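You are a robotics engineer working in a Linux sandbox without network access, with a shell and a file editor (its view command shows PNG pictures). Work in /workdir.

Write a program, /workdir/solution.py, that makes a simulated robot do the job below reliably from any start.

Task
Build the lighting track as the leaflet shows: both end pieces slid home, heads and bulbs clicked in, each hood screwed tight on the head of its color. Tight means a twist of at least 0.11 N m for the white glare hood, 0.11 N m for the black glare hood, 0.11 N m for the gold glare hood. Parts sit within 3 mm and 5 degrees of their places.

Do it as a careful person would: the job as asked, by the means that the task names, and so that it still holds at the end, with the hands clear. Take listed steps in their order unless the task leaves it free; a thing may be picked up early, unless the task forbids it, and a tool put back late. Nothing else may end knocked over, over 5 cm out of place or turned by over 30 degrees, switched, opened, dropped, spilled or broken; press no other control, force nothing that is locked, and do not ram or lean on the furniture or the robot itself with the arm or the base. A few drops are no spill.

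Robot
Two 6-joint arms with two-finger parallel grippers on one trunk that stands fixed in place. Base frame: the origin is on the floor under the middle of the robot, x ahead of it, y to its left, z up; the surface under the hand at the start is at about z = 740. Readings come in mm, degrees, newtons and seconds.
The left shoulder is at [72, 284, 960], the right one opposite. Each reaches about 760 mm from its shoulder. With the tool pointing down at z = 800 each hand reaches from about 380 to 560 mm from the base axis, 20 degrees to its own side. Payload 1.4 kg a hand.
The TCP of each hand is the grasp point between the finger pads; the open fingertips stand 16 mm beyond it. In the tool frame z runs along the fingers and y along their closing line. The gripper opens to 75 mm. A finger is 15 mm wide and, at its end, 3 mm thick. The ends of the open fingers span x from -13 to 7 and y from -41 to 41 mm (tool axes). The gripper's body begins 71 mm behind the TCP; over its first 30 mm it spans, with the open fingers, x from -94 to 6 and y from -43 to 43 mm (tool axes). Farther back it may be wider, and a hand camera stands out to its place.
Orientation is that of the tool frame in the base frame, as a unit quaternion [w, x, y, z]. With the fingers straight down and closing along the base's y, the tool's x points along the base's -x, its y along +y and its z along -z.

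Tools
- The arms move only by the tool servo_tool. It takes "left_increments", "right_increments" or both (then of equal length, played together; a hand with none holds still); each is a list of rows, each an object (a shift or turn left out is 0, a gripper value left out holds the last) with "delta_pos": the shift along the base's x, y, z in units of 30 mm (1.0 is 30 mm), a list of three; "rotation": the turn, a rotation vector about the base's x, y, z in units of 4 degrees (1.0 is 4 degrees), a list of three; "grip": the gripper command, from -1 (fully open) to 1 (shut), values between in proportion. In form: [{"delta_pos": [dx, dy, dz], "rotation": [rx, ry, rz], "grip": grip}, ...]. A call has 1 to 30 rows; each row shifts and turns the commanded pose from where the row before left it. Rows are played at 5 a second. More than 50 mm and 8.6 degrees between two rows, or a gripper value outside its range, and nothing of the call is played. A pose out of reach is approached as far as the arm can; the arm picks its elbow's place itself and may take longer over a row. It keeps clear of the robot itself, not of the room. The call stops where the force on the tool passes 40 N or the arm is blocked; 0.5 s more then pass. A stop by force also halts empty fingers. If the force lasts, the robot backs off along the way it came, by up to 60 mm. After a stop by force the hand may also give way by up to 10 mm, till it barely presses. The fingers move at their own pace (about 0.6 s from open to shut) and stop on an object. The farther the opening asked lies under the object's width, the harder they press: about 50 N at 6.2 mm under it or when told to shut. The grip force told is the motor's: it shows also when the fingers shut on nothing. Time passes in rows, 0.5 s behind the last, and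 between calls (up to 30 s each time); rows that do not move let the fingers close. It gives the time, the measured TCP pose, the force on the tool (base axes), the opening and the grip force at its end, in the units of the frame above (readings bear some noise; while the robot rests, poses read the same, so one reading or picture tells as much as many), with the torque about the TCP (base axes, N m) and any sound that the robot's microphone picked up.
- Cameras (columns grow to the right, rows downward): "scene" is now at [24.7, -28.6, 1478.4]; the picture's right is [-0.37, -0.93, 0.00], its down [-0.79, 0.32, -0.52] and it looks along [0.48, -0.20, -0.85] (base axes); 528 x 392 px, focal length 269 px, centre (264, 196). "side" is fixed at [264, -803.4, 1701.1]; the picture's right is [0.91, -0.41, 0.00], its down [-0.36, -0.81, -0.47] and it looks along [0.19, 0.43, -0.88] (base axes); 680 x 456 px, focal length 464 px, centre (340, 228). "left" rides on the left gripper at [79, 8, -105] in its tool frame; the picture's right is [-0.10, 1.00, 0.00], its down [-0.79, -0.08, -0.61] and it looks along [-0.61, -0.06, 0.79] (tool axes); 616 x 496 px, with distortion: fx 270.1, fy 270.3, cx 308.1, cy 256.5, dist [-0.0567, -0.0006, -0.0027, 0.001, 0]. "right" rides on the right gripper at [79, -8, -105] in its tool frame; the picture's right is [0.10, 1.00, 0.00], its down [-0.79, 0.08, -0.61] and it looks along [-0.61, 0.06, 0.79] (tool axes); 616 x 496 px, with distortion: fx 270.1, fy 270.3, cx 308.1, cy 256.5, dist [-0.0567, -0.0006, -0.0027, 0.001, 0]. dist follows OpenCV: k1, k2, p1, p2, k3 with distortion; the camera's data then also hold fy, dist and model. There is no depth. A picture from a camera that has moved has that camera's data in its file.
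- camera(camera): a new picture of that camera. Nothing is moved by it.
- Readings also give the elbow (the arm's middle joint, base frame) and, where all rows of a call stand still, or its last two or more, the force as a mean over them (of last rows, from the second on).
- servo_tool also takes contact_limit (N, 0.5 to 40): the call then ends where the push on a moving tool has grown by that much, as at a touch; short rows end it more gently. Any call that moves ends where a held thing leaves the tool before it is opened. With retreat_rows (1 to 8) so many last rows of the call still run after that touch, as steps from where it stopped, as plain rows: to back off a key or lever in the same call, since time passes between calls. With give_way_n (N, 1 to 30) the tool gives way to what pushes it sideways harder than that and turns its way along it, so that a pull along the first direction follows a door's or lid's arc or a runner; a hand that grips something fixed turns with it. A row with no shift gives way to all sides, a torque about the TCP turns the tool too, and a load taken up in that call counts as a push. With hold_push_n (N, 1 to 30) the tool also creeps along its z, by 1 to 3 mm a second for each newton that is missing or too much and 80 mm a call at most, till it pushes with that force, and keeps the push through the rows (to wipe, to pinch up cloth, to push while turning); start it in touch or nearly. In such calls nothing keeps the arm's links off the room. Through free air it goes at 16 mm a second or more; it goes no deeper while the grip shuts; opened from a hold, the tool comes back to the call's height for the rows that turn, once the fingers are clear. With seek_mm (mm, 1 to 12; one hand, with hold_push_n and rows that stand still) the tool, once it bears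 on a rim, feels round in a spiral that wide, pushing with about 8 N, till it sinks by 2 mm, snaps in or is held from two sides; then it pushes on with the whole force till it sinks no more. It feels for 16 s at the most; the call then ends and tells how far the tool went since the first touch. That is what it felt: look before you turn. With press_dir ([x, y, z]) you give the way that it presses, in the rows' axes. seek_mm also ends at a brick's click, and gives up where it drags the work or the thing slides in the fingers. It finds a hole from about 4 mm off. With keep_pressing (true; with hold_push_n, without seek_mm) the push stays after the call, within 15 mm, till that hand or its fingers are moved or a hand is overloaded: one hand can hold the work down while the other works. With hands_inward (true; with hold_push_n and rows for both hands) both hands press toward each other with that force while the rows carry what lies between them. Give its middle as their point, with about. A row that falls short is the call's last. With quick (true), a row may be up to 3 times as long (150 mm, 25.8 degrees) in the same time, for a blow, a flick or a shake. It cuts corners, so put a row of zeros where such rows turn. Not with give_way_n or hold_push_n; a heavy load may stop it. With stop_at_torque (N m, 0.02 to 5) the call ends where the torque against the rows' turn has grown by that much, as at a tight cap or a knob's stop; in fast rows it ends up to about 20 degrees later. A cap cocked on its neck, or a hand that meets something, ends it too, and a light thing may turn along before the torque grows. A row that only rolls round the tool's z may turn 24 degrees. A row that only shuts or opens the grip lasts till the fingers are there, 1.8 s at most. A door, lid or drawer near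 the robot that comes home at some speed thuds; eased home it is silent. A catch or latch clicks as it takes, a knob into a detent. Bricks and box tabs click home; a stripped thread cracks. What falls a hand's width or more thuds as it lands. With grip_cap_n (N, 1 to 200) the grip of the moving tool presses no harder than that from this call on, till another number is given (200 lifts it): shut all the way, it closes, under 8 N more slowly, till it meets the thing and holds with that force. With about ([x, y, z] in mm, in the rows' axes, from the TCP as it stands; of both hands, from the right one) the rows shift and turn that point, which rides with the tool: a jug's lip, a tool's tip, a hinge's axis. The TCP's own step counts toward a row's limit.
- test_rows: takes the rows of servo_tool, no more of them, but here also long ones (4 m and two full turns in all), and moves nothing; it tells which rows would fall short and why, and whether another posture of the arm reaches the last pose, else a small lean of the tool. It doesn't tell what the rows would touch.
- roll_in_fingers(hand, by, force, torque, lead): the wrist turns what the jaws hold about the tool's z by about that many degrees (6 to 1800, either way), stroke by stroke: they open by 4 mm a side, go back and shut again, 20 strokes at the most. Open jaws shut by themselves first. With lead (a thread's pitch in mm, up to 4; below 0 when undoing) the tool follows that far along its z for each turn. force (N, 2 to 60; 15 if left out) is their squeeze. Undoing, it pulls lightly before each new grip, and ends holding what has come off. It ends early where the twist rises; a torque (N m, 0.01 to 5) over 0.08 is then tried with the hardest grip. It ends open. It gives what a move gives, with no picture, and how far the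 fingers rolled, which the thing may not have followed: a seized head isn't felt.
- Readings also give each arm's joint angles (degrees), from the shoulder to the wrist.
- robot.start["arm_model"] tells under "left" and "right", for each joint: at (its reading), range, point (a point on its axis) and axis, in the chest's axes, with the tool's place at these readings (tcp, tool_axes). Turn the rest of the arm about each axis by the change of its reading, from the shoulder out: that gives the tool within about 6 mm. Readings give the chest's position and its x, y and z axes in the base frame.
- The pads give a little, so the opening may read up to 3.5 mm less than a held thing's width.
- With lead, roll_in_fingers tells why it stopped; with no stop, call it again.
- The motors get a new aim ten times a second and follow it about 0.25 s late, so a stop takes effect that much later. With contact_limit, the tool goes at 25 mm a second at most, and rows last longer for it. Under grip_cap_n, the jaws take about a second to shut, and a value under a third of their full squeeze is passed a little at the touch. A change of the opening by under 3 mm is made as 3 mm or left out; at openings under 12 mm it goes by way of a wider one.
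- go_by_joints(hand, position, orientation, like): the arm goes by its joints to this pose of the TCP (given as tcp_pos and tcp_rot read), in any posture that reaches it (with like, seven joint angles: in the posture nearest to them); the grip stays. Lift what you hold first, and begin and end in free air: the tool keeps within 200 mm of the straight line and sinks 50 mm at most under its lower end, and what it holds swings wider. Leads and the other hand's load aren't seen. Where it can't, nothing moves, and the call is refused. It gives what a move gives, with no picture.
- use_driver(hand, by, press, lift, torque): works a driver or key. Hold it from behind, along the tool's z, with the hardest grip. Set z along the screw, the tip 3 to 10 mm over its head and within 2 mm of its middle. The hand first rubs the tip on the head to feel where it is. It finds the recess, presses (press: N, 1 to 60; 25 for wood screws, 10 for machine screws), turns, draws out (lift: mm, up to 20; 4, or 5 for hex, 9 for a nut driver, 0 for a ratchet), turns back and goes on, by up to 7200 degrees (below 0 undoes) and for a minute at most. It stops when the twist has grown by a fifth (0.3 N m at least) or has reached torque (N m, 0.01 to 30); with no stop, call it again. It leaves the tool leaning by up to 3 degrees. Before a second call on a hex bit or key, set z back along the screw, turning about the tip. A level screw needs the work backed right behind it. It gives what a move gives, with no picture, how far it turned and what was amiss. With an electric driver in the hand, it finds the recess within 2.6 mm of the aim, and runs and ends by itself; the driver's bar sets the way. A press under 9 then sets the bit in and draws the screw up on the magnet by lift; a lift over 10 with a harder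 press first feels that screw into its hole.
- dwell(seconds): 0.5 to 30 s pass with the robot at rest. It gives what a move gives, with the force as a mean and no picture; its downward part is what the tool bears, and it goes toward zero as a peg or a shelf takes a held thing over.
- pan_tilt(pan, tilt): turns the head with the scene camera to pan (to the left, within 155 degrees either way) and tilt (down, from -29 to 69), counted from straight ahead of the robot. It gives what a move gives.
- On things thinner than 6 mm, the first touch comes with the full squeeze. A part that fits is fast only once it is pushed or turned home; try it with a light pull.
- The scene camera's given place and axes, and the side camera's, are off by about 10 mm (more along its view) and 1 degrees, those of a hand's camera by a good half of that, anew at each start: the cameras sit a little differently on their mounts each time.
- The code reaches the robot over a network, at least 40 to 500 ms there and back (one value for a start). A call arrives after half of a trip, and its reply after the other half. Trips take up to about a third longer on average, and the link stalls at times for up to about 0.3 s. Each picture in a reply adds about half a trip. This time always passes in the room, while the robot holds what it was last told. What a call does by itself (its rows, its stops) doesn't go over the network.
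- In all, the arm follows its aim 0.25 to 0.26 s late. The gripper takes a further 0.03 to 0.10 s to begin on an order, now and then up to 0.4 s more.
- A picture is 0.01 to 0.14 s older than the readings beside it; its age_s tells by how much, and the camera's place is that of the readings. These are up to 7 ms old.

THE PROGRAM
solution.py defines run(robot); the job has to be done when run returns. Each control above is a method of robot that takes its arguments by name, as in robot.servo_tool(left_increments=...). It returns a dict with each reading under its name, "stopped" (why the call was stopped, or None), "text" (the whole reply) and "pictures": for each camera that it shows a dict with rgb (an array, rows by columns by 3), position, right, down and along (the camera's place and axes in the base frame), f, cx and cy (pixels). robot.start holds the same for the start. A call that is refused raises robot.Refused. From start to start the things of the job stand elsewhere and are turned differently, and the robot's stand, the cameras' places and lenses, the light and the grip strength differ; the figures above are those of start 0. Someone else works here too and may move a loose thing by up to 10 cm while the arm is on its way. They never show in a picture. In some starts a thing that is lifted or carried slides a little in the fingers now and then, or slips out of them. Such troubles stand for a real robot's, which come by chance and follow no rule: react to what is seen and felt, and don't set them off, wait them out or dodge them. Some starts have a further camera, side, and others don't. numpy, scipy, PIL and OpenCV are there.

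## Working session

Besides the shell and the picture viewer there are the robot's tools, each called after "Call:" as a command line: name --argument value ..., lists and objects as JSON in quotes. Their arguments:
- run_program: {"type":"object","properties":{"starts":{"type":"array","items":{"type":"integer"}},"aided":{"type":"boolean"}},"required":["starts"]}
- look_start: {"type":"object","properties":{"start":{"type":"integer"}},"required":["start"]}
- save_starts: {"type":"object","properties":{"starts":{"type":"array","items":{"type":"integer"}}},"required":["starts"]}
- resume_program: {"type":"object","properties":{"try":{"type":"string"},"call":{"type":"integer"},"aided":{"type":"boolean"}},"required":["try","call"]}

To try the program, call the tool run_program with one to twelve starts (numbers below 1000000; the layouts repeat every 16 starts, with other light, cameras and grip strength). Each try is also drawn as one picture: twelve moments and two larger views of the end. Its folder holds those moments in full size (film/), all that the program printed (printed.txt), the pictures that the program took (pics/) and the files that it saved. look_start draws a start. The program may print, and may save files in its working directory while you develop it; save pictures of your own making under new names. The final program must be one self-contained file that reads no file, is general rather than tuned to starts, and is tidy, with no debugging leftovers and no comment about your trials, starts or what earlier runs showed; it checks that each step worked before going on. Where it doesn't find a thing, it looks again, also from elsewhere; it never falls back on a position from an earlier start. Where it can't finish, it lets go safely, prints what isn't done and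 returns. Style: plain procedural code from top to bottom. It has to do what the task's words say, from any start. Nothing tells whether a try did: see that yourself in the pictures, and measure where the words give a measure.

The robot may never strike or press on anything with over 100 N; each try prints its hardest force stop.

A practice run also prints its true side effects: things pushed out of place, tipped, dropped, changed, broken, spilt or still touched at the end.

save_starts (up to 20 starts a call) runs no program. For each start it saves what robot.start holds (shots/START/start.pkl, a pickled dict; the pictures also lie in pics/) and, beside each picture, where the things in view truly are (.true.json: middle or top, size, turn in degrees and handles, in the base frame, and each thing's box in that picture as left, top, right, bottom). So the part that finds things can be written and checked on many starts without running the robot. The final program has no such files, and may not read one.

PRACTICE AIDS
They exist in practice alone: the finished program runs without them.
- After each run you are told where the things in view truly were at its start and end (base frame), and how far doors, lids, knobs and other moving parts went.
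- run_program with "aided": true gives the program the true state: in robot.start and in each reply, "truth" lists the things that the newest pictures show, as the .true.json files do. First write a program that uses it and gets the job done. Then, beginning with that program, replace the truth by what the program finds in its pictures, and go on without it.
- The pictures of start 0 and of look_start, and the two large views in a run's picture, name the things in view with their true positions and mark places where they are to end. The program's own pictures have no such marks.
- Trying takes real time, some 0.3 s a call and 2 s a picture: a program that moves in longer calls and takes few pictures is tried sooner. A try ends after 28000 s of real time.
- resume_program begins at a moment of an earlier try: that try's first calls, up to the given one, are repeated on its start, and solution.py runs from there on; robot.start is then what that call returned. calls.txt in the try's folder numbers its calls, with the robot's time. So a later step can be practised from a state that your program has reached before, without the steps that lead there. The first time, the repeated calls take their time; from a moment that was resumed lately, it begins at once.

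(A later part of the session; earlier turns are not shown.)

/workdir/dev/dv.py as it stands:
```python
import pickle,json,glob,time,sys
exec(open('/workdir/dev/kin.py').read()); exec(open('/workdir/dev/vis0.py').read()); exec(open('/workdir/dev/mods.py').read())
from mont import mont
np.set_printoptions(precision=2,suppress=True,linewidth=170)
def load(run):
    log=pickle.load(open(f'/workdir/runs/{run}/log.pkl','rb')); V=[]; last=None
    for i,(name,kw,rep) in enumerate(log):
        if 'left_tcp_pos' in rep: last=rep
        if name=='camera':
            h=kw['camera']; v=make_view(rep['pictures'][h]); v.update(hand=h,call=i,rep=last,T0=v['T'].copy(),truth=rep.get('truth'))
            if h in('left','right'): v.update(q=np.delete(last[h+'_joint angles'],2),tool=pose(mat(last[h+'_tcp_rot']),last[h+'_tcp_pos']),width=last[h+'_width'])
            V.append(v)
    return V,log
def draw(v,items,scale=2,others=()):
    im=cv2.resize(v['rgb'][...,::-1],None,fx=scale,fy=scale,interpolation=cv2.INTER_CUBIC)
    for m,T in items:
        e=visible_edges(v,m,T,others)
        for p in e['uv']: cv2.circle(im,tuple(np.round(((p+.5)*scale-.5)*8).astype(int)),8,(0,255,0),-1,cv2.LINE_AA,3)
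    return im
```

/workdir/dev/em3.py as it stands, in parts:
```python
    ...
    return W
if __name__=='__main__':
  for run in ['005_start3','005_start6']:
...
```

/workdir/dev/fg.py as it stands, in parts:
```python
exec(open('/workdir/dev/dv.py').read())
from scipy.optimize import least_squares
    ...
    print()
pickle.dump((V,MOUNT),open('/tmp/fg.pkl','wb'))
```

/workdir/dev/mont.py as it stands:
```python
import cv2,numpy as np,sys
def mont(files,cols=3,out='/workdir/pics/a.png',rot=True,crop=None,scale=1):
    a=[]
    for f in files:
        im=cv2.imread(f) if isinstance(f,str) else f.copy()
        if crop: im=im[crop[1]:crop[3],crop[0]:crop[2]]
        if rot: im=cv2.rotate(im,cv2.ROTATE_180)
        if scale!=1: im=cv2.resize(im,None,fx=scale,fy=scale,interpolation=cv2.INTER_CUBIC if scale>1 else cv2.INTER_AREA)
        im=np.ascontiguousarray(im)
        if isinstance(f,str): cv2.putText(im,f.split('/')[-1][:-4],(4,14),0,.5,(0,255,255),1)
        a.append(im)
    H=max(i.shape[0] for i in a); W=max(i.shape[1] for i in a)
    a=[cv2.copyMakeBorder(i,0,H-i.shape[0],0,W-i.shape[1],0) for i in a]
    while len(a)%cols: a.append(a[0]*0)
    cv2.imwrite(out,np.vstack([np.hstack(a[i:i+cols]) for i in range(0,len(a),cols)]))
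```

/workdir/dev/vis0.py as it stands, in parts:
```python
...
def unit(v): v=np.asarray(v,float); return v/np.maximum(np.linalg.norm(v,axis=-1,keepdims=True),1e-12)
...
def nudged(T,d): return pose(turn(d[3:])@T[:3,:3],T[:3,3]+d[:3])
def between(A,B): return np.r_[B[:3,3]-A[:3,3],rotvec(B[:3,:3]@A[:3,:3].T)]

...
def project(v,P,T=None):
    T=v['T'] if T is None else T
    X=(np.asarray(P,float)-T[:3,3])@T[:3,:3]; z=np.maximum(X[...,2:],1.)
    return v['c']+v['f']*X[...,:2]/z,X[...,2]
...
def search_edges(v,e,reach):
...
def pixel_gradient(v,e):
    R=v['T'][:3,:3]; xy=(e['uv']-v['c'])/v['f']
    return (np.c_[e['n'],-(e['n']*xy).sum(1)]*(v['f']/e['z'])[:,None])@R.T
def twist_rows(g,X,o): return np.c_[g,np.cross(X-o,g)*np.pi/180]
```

View /workdir/pics/a.png

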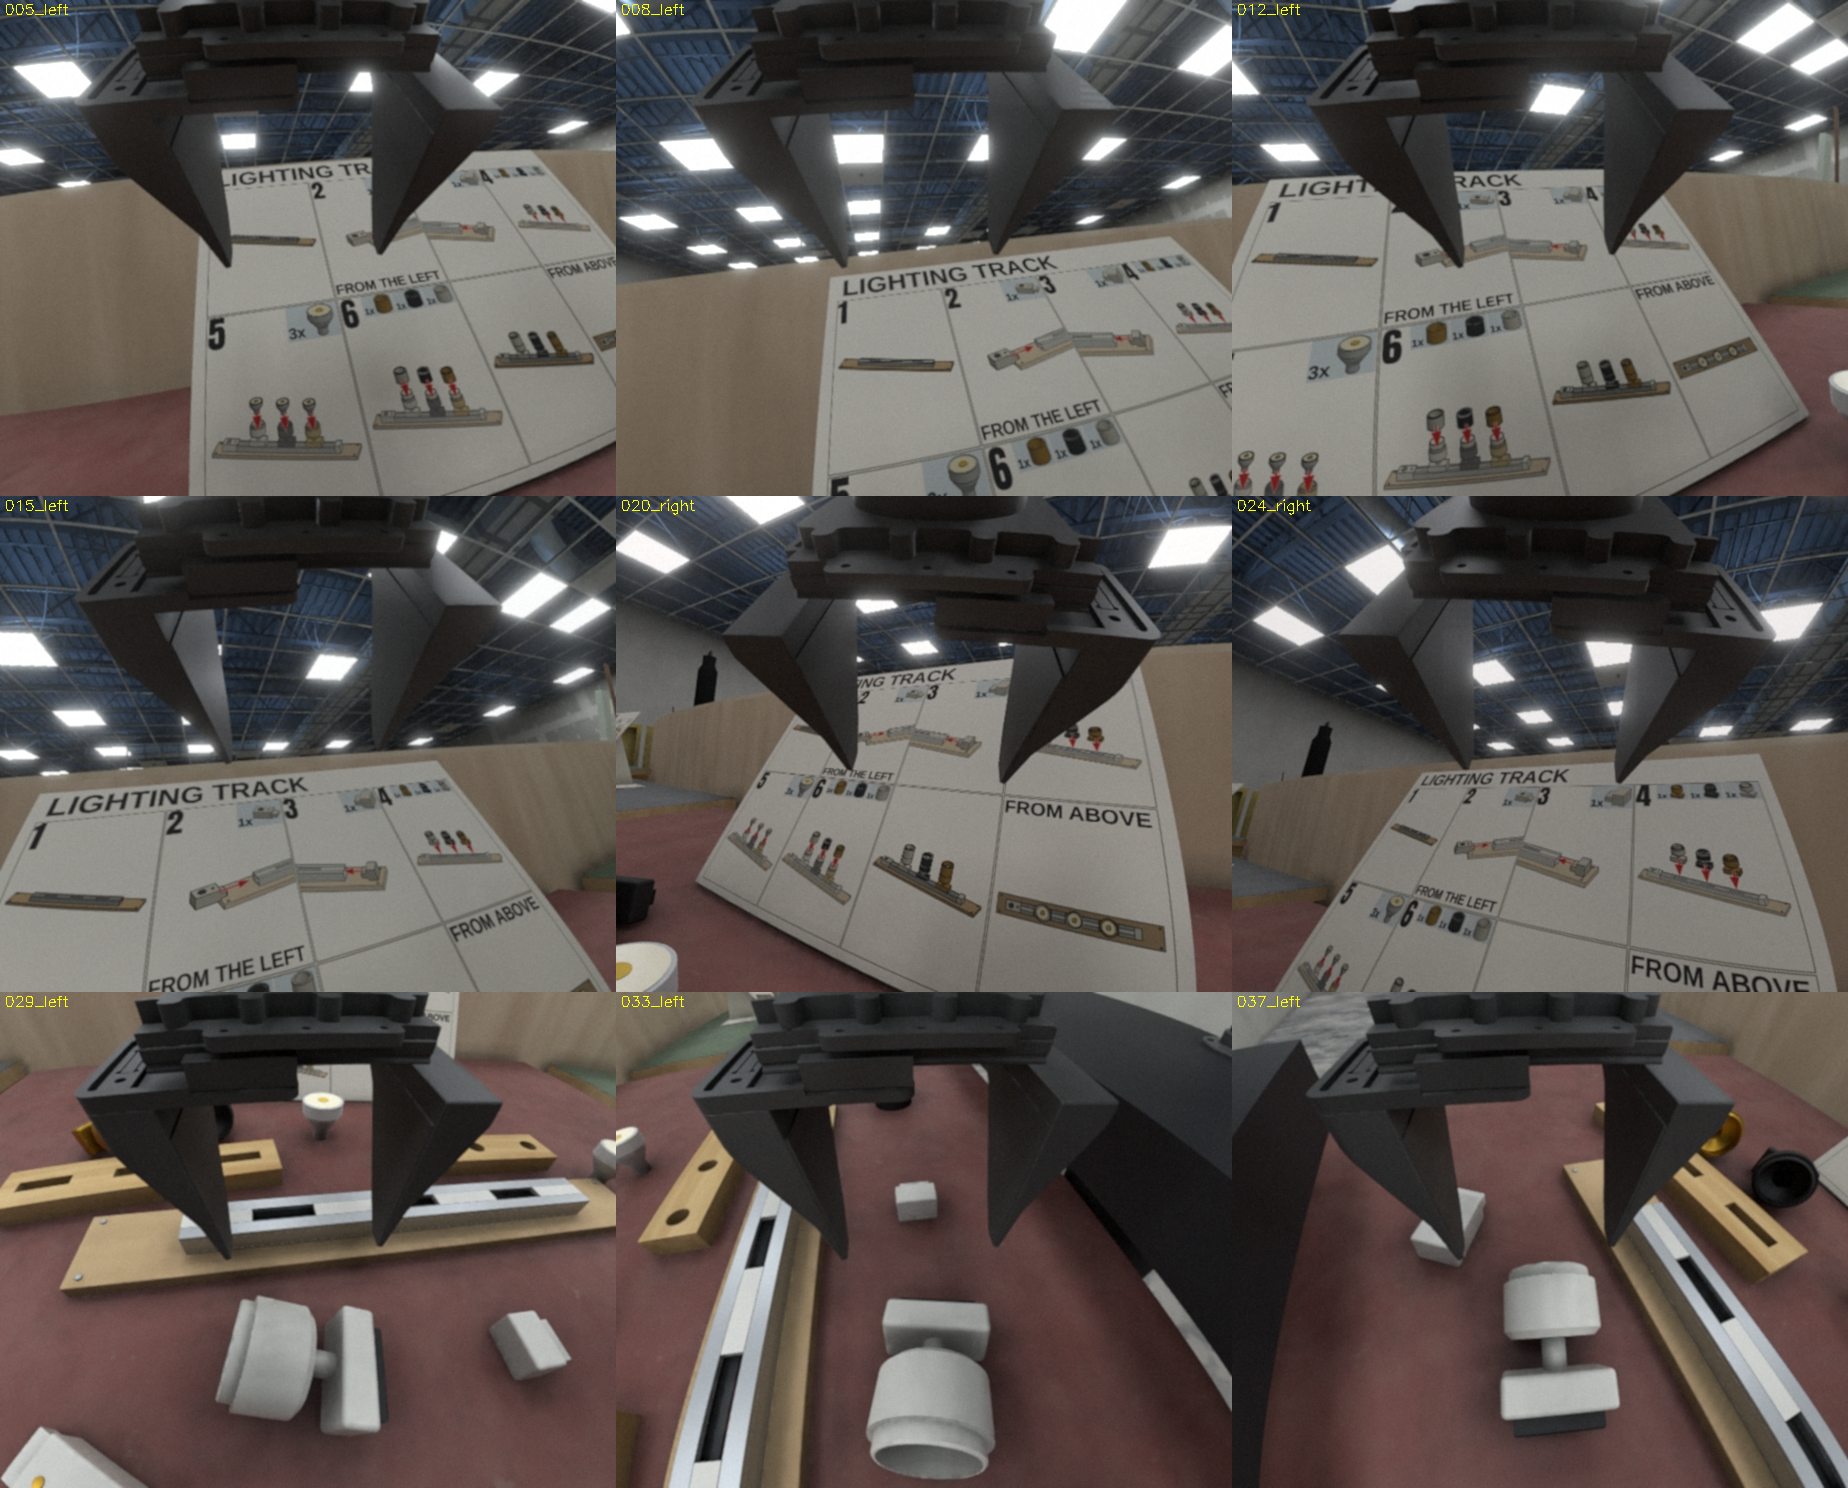

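View /workdir/pics/b.png

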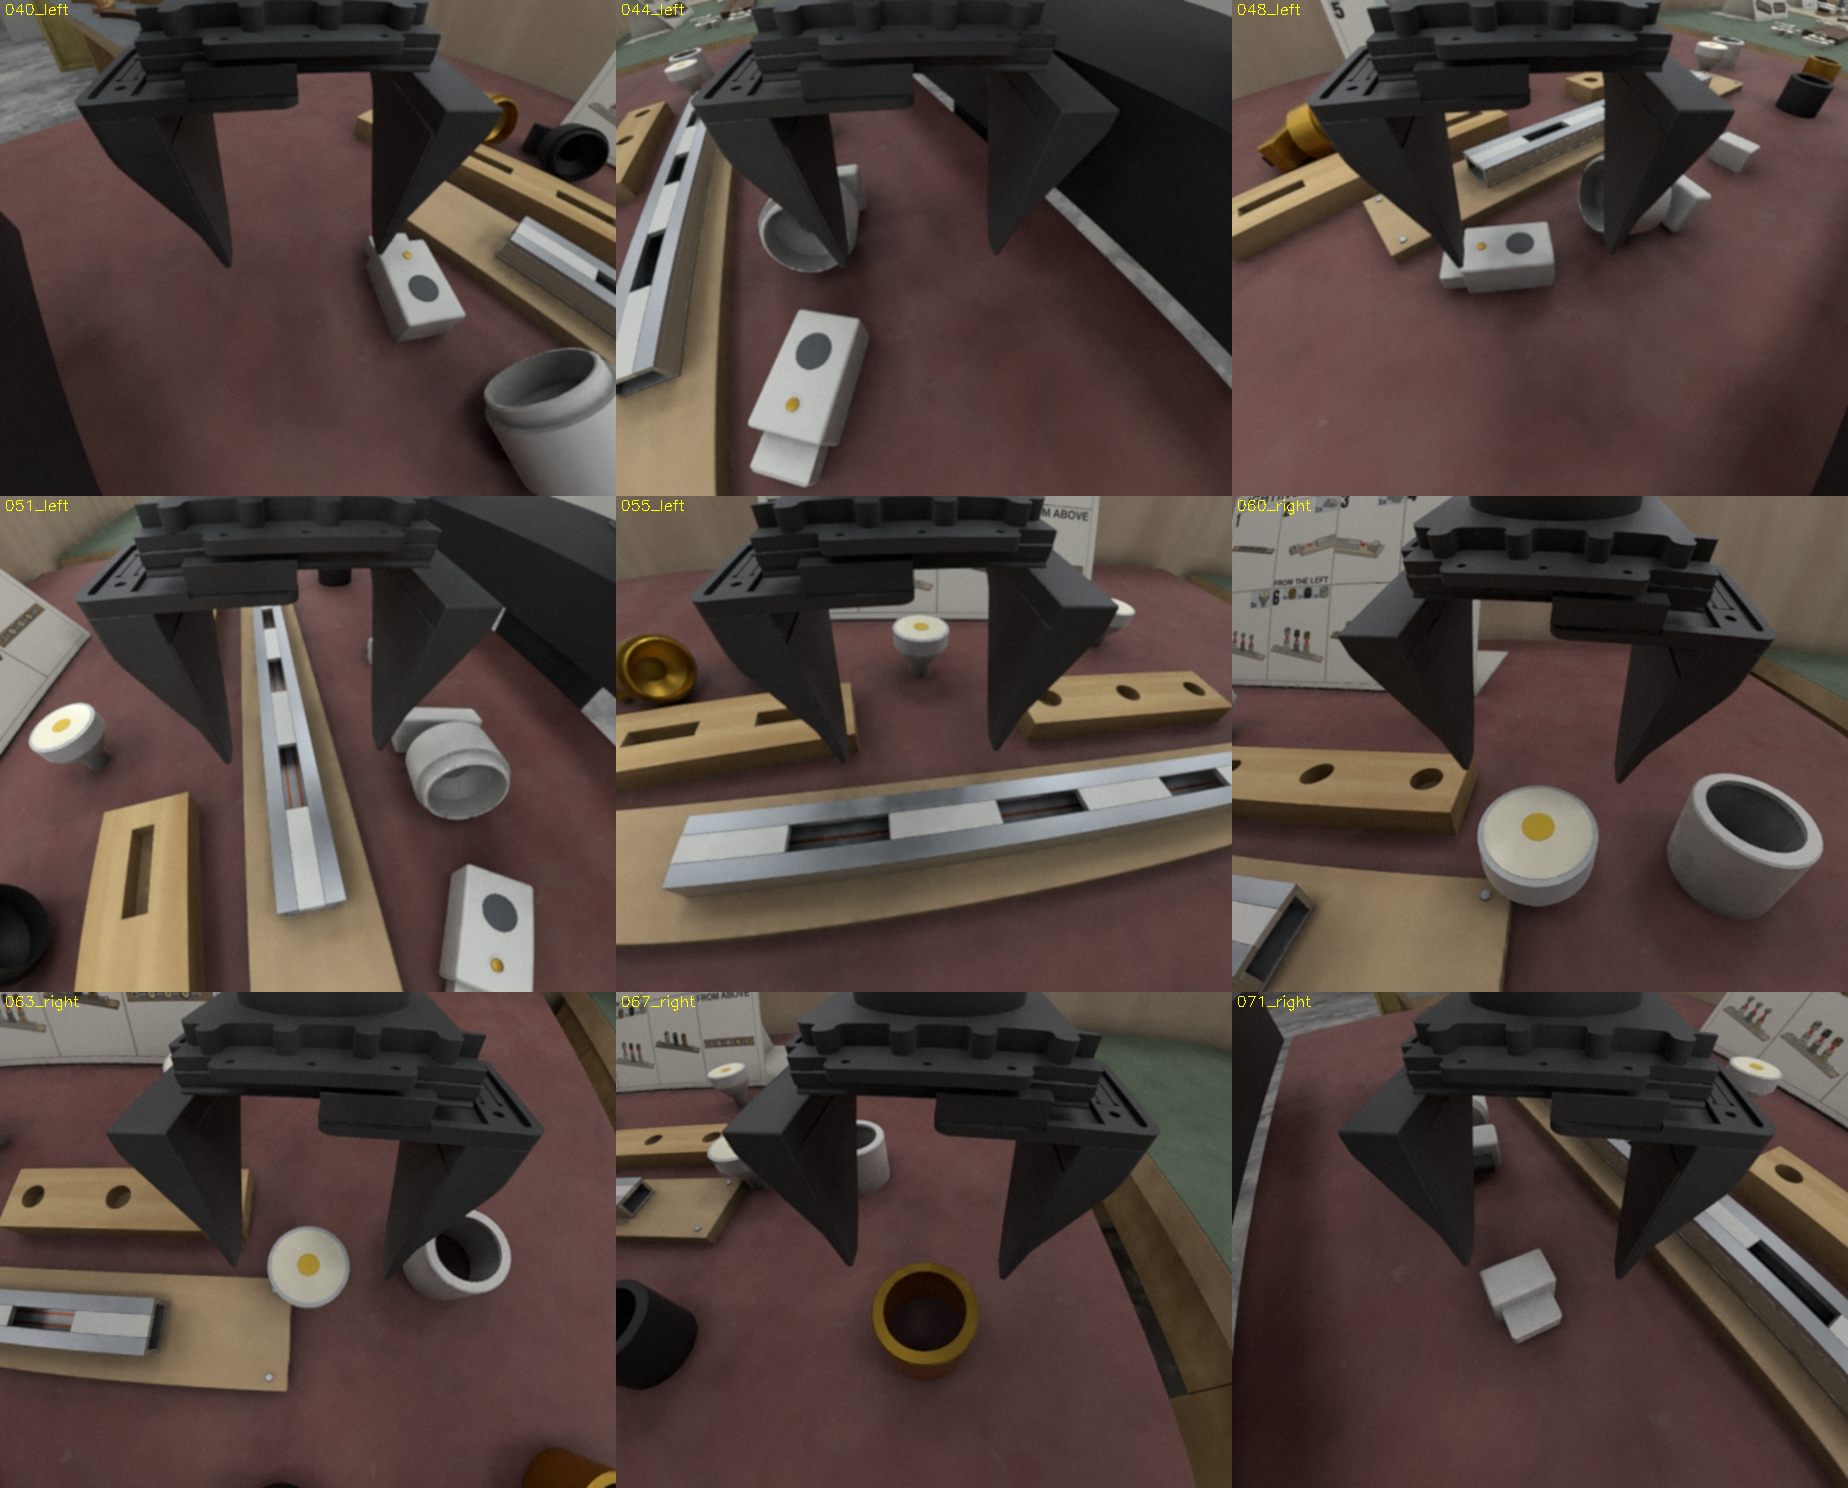

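```bash
cd /workdir/dev; ls /tmp/*.pkl; cat > fg2.py <<'EOF'
exec(open('/workdir/dev/dv.py').read())
V,MOUNT=pickle.load(open('/tmp/fg.pkl','rb'))
print(len(V),[round(v['width'],1) for v in V[:10]])
OUT=np.array([[6,1.6,14],[5.7,4.3,1],[5.5,7.7,-14.8],[6.2,14.3,-36],[7,21,-57.5]])
INN=np.array([[-2,0,12],[-9.5,0,5.5],[-18,0,-2],[-28,0,-17.5],[-38,0,-33],[-52,0,-49]])
def pts(L,w,s,step=2.):
    P=[];Tn=[];Wt=[]
    for i in range(len(L)-1):
        n=int(abs(L[i+1,2]-L[i,2])/step)+1; t=(np.arange(n)+.5)/n
        W=np.zeros((n,len(L))); W[:,i]=1-t; W[:,i+1]=t; Wt.append(W); Tn.append(np.tile(unit(L[i+1]-L[i]),(n,1)))
    W=np.vstack(Wt); return (W@L+[0,w/2,0])*[1,s,1],np.vstack(Tn)*[1,s,1],W
def edges(v,L,s):
    X,tan,W=pts(L,v['width'],s); uv,z=project(v,X); d=unit(project(v,X+tan*.5)[0]-uv)
    return dict(X=X,uv=uv,z=z,n=np.c_[d[:,1],-d[:,0]],W=W)
def show(v):
    im=cv2.resize(np.clip(v['rgb'][...,::-1]*1.8,0,255).astype(np.uint8),None,fx=2,fy=2,interpolation=cv2.INTER_CUBIC)
    for L in (OUT,INN):
        for s in (1,-1):
            for p in edges(v,L,s)['uv']: cv2.circle(im,tuple(np.round(((p+.5)*2-.5)*8).astype(int)),8,(0,255,0),-1,cv2.LINE_AA,3)
    return im[480:960,200:1150]
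if __name__=='__main__':
    mont([show(V[i]) for i in (0,2,4,5,7,30,33,40)],2)
EOF
python fg2.py
```

```text
/tmp/005_start19.pkl
/tmp/005_start19b.pkl
/tmp/005_start3.pkl
/tmp/005_start3b.pkl
/tmp/005_start6.pkl
/tmp/005_start6b.pkl
/tmp/b3.pkl
/tmp/fg.pkl
/tmp/sh1.pkl
58 [75.0, 55.9, 37.9, 19.1, 0.0, 75.0, 55.9, 37.9, 19.1, 0.0]
```

View /workdir/pics/a.png

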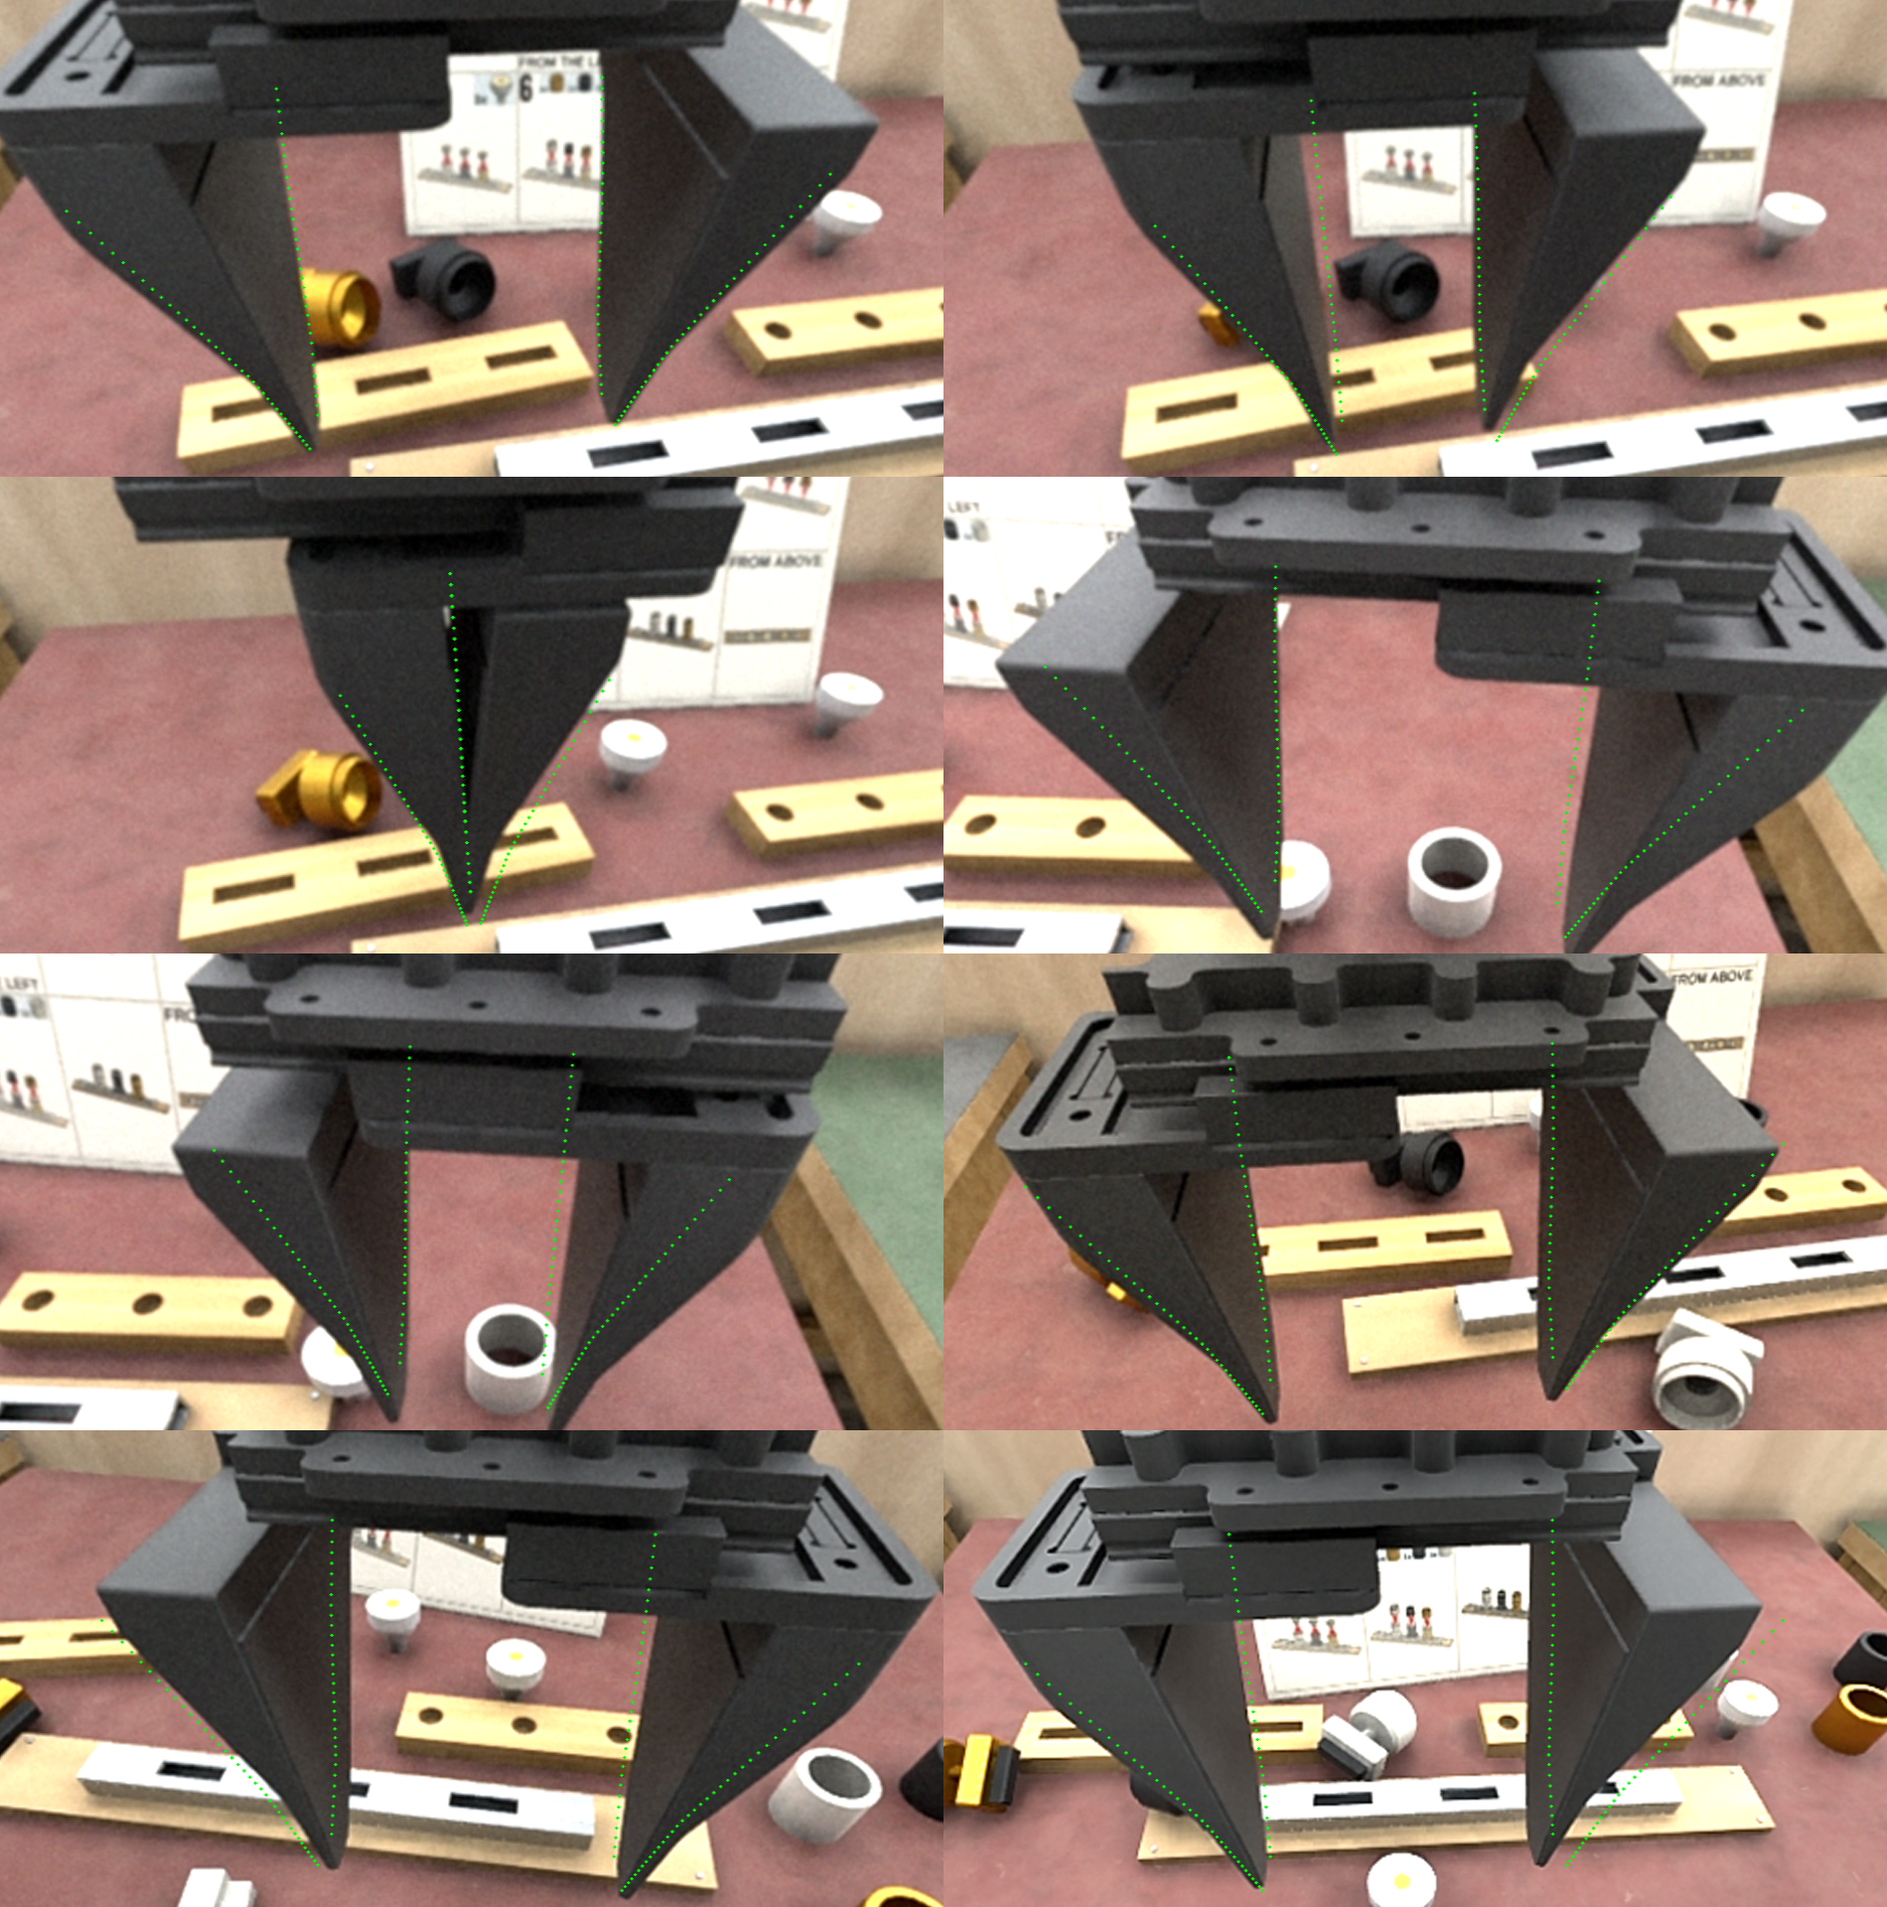

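```bash
cd /workdir/dev; cat > fg3.py <<'EOF'
exec(open('/workdir/dev/dv.py').read())
V,MOUNT=pickle.load(open('/tmp/fg.pkl','rb'))
for v in V: v['T']=MOUNT[v['hand']].copy()
V=[v for v in V if v['width']>15]
LINES=[np.array([[6,1.6,13],[5.7,4.3,1],[5.5,7.0,-12],[5.6,9.2,-19],[6.2,14.3,-36],[7,20,-54]]),np.array([[0,0,13],[-5,0,9.5],[-18,0,-2],[-28,0,-17.5],[-38,0,-33]])]
def edges(v,T=None):
    X=[];tan=[];W=[];sg=[];o=0;N=sum(len(L) for L in LINES);S_=[]
    for k,L in enumerate(LINES):
        for i in range(len(L)-1):
            n=int(abs(L[i+1,2]-L[i,2])/1.5)+1; t=(np.arange(n)+.5)/n
            w=np.zeros((n,N)); w[:,o+i]=1-t; w[:,o+i+1]=t
            for s in (1,-1):
                X.append((L[i]+t[:,None]*(L[i+1]-L[i])+[0,v['width']/2,0])*[1,s,1]); tan.append(np.tile((L[i+1]-L[i])*[1,s,1],(n,1))); W.append(w); sg+=[s*(1-2*k)]*n; S_+=[s]*n
        o+=len(L)
    X,tan,W=np.vstack(X),unit(np.vstack(tan)),np.vstack(W); uv,z=project(v,X,T); d=unit(project(v,X+tan*.5,T)[0]-uv)
    return dict(X=X,uv=uv,z=z,n=np.c_[d[:,1],-d[:,0]]*np.array(sg)[:,None],W=W,s=np.array(S_))
def show(v):
    im=cv2.resize(np.clip(v['rgb'][...,::-1]*1.8,0,255).astype(np.uint8),None,fx=2,fy=2,interpolation=cv2.INTER_CUBIC)
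    e=edges(v)
    for p in e['uv']: cv2.circle(im,tuple(np.round(((p+.5)*2-.5)*8).astype(int)),8,(0,255,0),-1,cv2.LINE_AA,3)
    return im[480:960,200:1150]
groups=sorted({v['grp'] for v in V},key=str)
for g in groups:
    W=[v for v in V if v['grp']==g]; grid=np.stack(np.meshgrid(*[np.arange(-14,14.1,1.)]*3),-1).reshape(-1,3); sc=0
    for v in W[:1]:
        e=edges(v); R=cv2.GaussianBlur(np.log(v['smooth'][...,0]+10),(0,0),1.2); gx,gy=cv2.Sobel(R,-1,1,0)/8,cv2.Sobel(R,-1,0,1)/8
        u=np.round(project(v,e['X'][None,::2]-grid[:,None])[0]).astype(int); n=e['n'][::2]
        sc=sc+np.clip(gx[u[...,1],u[...,0]]*n[:,0]+gy[u[...,1],u[...,0]]*n[:,1],0,.08).mean(1)
    d=grid[sc.argmax()]
    for v in W: v['T']=nudged(v['T'],np.r_[d,0,0,0])
N=sum(len(L) for L in LINES)
for reach in [5,5,4,4,3,3,2,2,2,2,1.5,1.5,1.5]:
    n=6*len(groups)+2*N; H=np.zeros((n,n)); b=np.zeros(n); R=[]
    for v in V:
        gi=groups.index(v['grp']); e=edges(v); r,w=search_edges(v,e,reach); w=w/(1+(r/(.25*reach+.1))**2)**2*.3; g=pixel_gradient(v,e)
        J=np.c_[-twist_rows(g,e['X'],v['T'][:3,3]),e['W']*g[:,:1],e['W']*(g[:,1]*e['s'])[:,None]]; col=list(range(6*gi,6*gi+6))+list(range(n-2*N,n))
        H[np.ix_(col,col)]+=J.T@(J*w[:,None]); b[col]+=J.T@(w*r); R.append(np.c_[r,w])
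    for gi,g in enumerate(groups):
        v=[v for v in V if v['grp']==g][0]; Wt=.3/np.repeat([3.5,.35],3)**2; k=np.arange(6*gi,6*gi+6); H[k,k]+=Wt; b[k]-=Wt*between(MOUNT[v['hand']],v['T'])
    k=np.arange(n-2*N,n); H[k,k]+=.05
    x=np.linalg.solve(H,b)
    for v in V: gi=groups.index(v['grp']); v['T']=nudged(v['T'],x[6*gi:6*gi+6])
    o=0
    for L in LINES: L[:,0]+=x[n-2*N+o:n-2*N+o+len(L)]; L[:,1]+=x[n-N+o:n-N+o+len(L)]; o+=len(L)
R=np.vstack(R); print('rms',np.sqrt((R[:,0]**2*R[:,1]).sum()/R[:,1].sum()))
print(LINES)
D=[]
for g in groups:
    v=[v for v in V if v['grp']==g][0]; D.append(between(MOUNT[v['hand']],v['T'])); print(g,D[-1])
print(np.mean(D,0),np.std(D,0))
mont([show(V[i]) for i in (0,2,4,5,7,26,29,36)],2)
pickle.dump((V,LINES),open('/tmp/fg3.pkl','wb'))
EOF
python fg3.py
```

```text
rms 0.1434862396868988
[array([[  6.53,   2.93,  13.  ],
       [  6.46,   5.09,   1.  ],
       [  6.42,   7.45, -12.  ],
       [  6.61,  10.09, -19.  ],
       [  6.57,  17.27, -36.  ],
       [  6.78,  24.49, -54.  ]]), array([[ -6.48,   0.11,  13.  ],
       [ -9.39,   0.  ,   9.5 ],
       [-19.33,   0.09,  -2.  ],
       [-33.69,   1.16, -17.5 ],
       [-47.61,   2.06, -33.  ]])]
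('005_start19', 'left') [ 5.7   8.15 -6.03  0.06  0.18 -0.27]
('005_start19', 'right') [ 0.94  3.26  1.16 -0.27 -0.47  0.64]
('005_start3', 'left') [ 1.79 -0.01  3.81  0.51  0.22  0.52]
('005_start3', 'right') [-7.12  1.98 -1.85 -0.06  0.47  0.01]
('005_start6', 'left') [-1.   -5.96  7.04  0.11  0.21  0.52]
('005_start6', 'right') [-3.12  1.17 -3.97  0.25 -0.27  0.36]
(0, 'left') [ 3.99 -0.13 -9.2   0.12 -0.12 -0.03]
(0, 'right') [ 0.74 -1.77  4.39 -0.21 -0.09  0.31]
(1, 'left') [-2.1   1.86 -4.19 -0.07  0.27  0.02]
(1, 'right') [ 2.81  2.92 -2.75  0.47 -0.42 -0.43]
(10, 'left') [-5.84  2.91  7.54 -0.02  0.27 -0.06]
(10, 'right') [-2.2  -3.39 -3.01  0.2  -0.25 -0.11]
(11, 'left') [ 4.79  3.32 -4.16  0.45 -0.08 -0.2 ]
(11, 'right') [-3.47 -0.04  1.78 -0.09  0.23  0.11]
(12, 'left') [-5.86 -5.18  8.08  0.39  0.07 -0.09]
(12, 'right') [-7.29  1.45  4.2  -0.1  -0.01  0.01]
(13, 'left') [ 3.23 -1.29 -6.51 -0.04 -0.02  0.01]
(13, 'right') [ 1.52  3.41 -6.11  0.35  0.5  -0.26]
(14, 'left') [-2.75 -1.63 10.87 -0.15 -0.38  0.19]
(14, 'right') [ 8.94 -3.   -2.73 -0.01 -0.11  0.13]
(15, 'left') [ 5.04  1.11  1.02 -0.19 -0.01  0.02]
(15, 'right') [-1.27  0.3   4.65  0.14  0.29 -0.03]
(2, 'left') [ 0.22 -0.03  2.82 -0.52  0.22  0.36]
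(2, 'right') [ 3.34  0.71 -4.84  0.05 -0.47 -0.04]
(4, 'left') [-5.82 -2.25  9.98 -0.53 -0.08  0.2 ]
(4, 'right') [ 0.98 -1.48  3.84 -0.21  0.63  0.07]
(5, 'left') [-2.49  0.59 -2.46  0.25  0.15 -0.13]
(5, 'right') [  9.66   3.01 -11.15  -0.21  -0.12   0.1 ]
(7, 'left') [ 6.69 -3.01 -6.94  0.29 -0.14 -0.08]
(7, 'right') [ 0.58 -0.18 -6.1   0.47  0.11 -0.18]
(8, 'left') [ 2.95  5.68  0.08 -0.41 -0.28  0.03]
(8, 'right') [-8.33  4.22  2.72  0.23  0.15 -0.17]
(9, 'left') [-3.19 -1.9   2.5  -0.24 -0.45  0.1 ]
(9, 'right') [-2.01 -0.55  0.28  0.19 -0.31 -0.11]
[ 0.    0.42 -0.15  0.04 -0.    0.04] [4.53 2.94 5.48 0.28 0.28 0.23]
```

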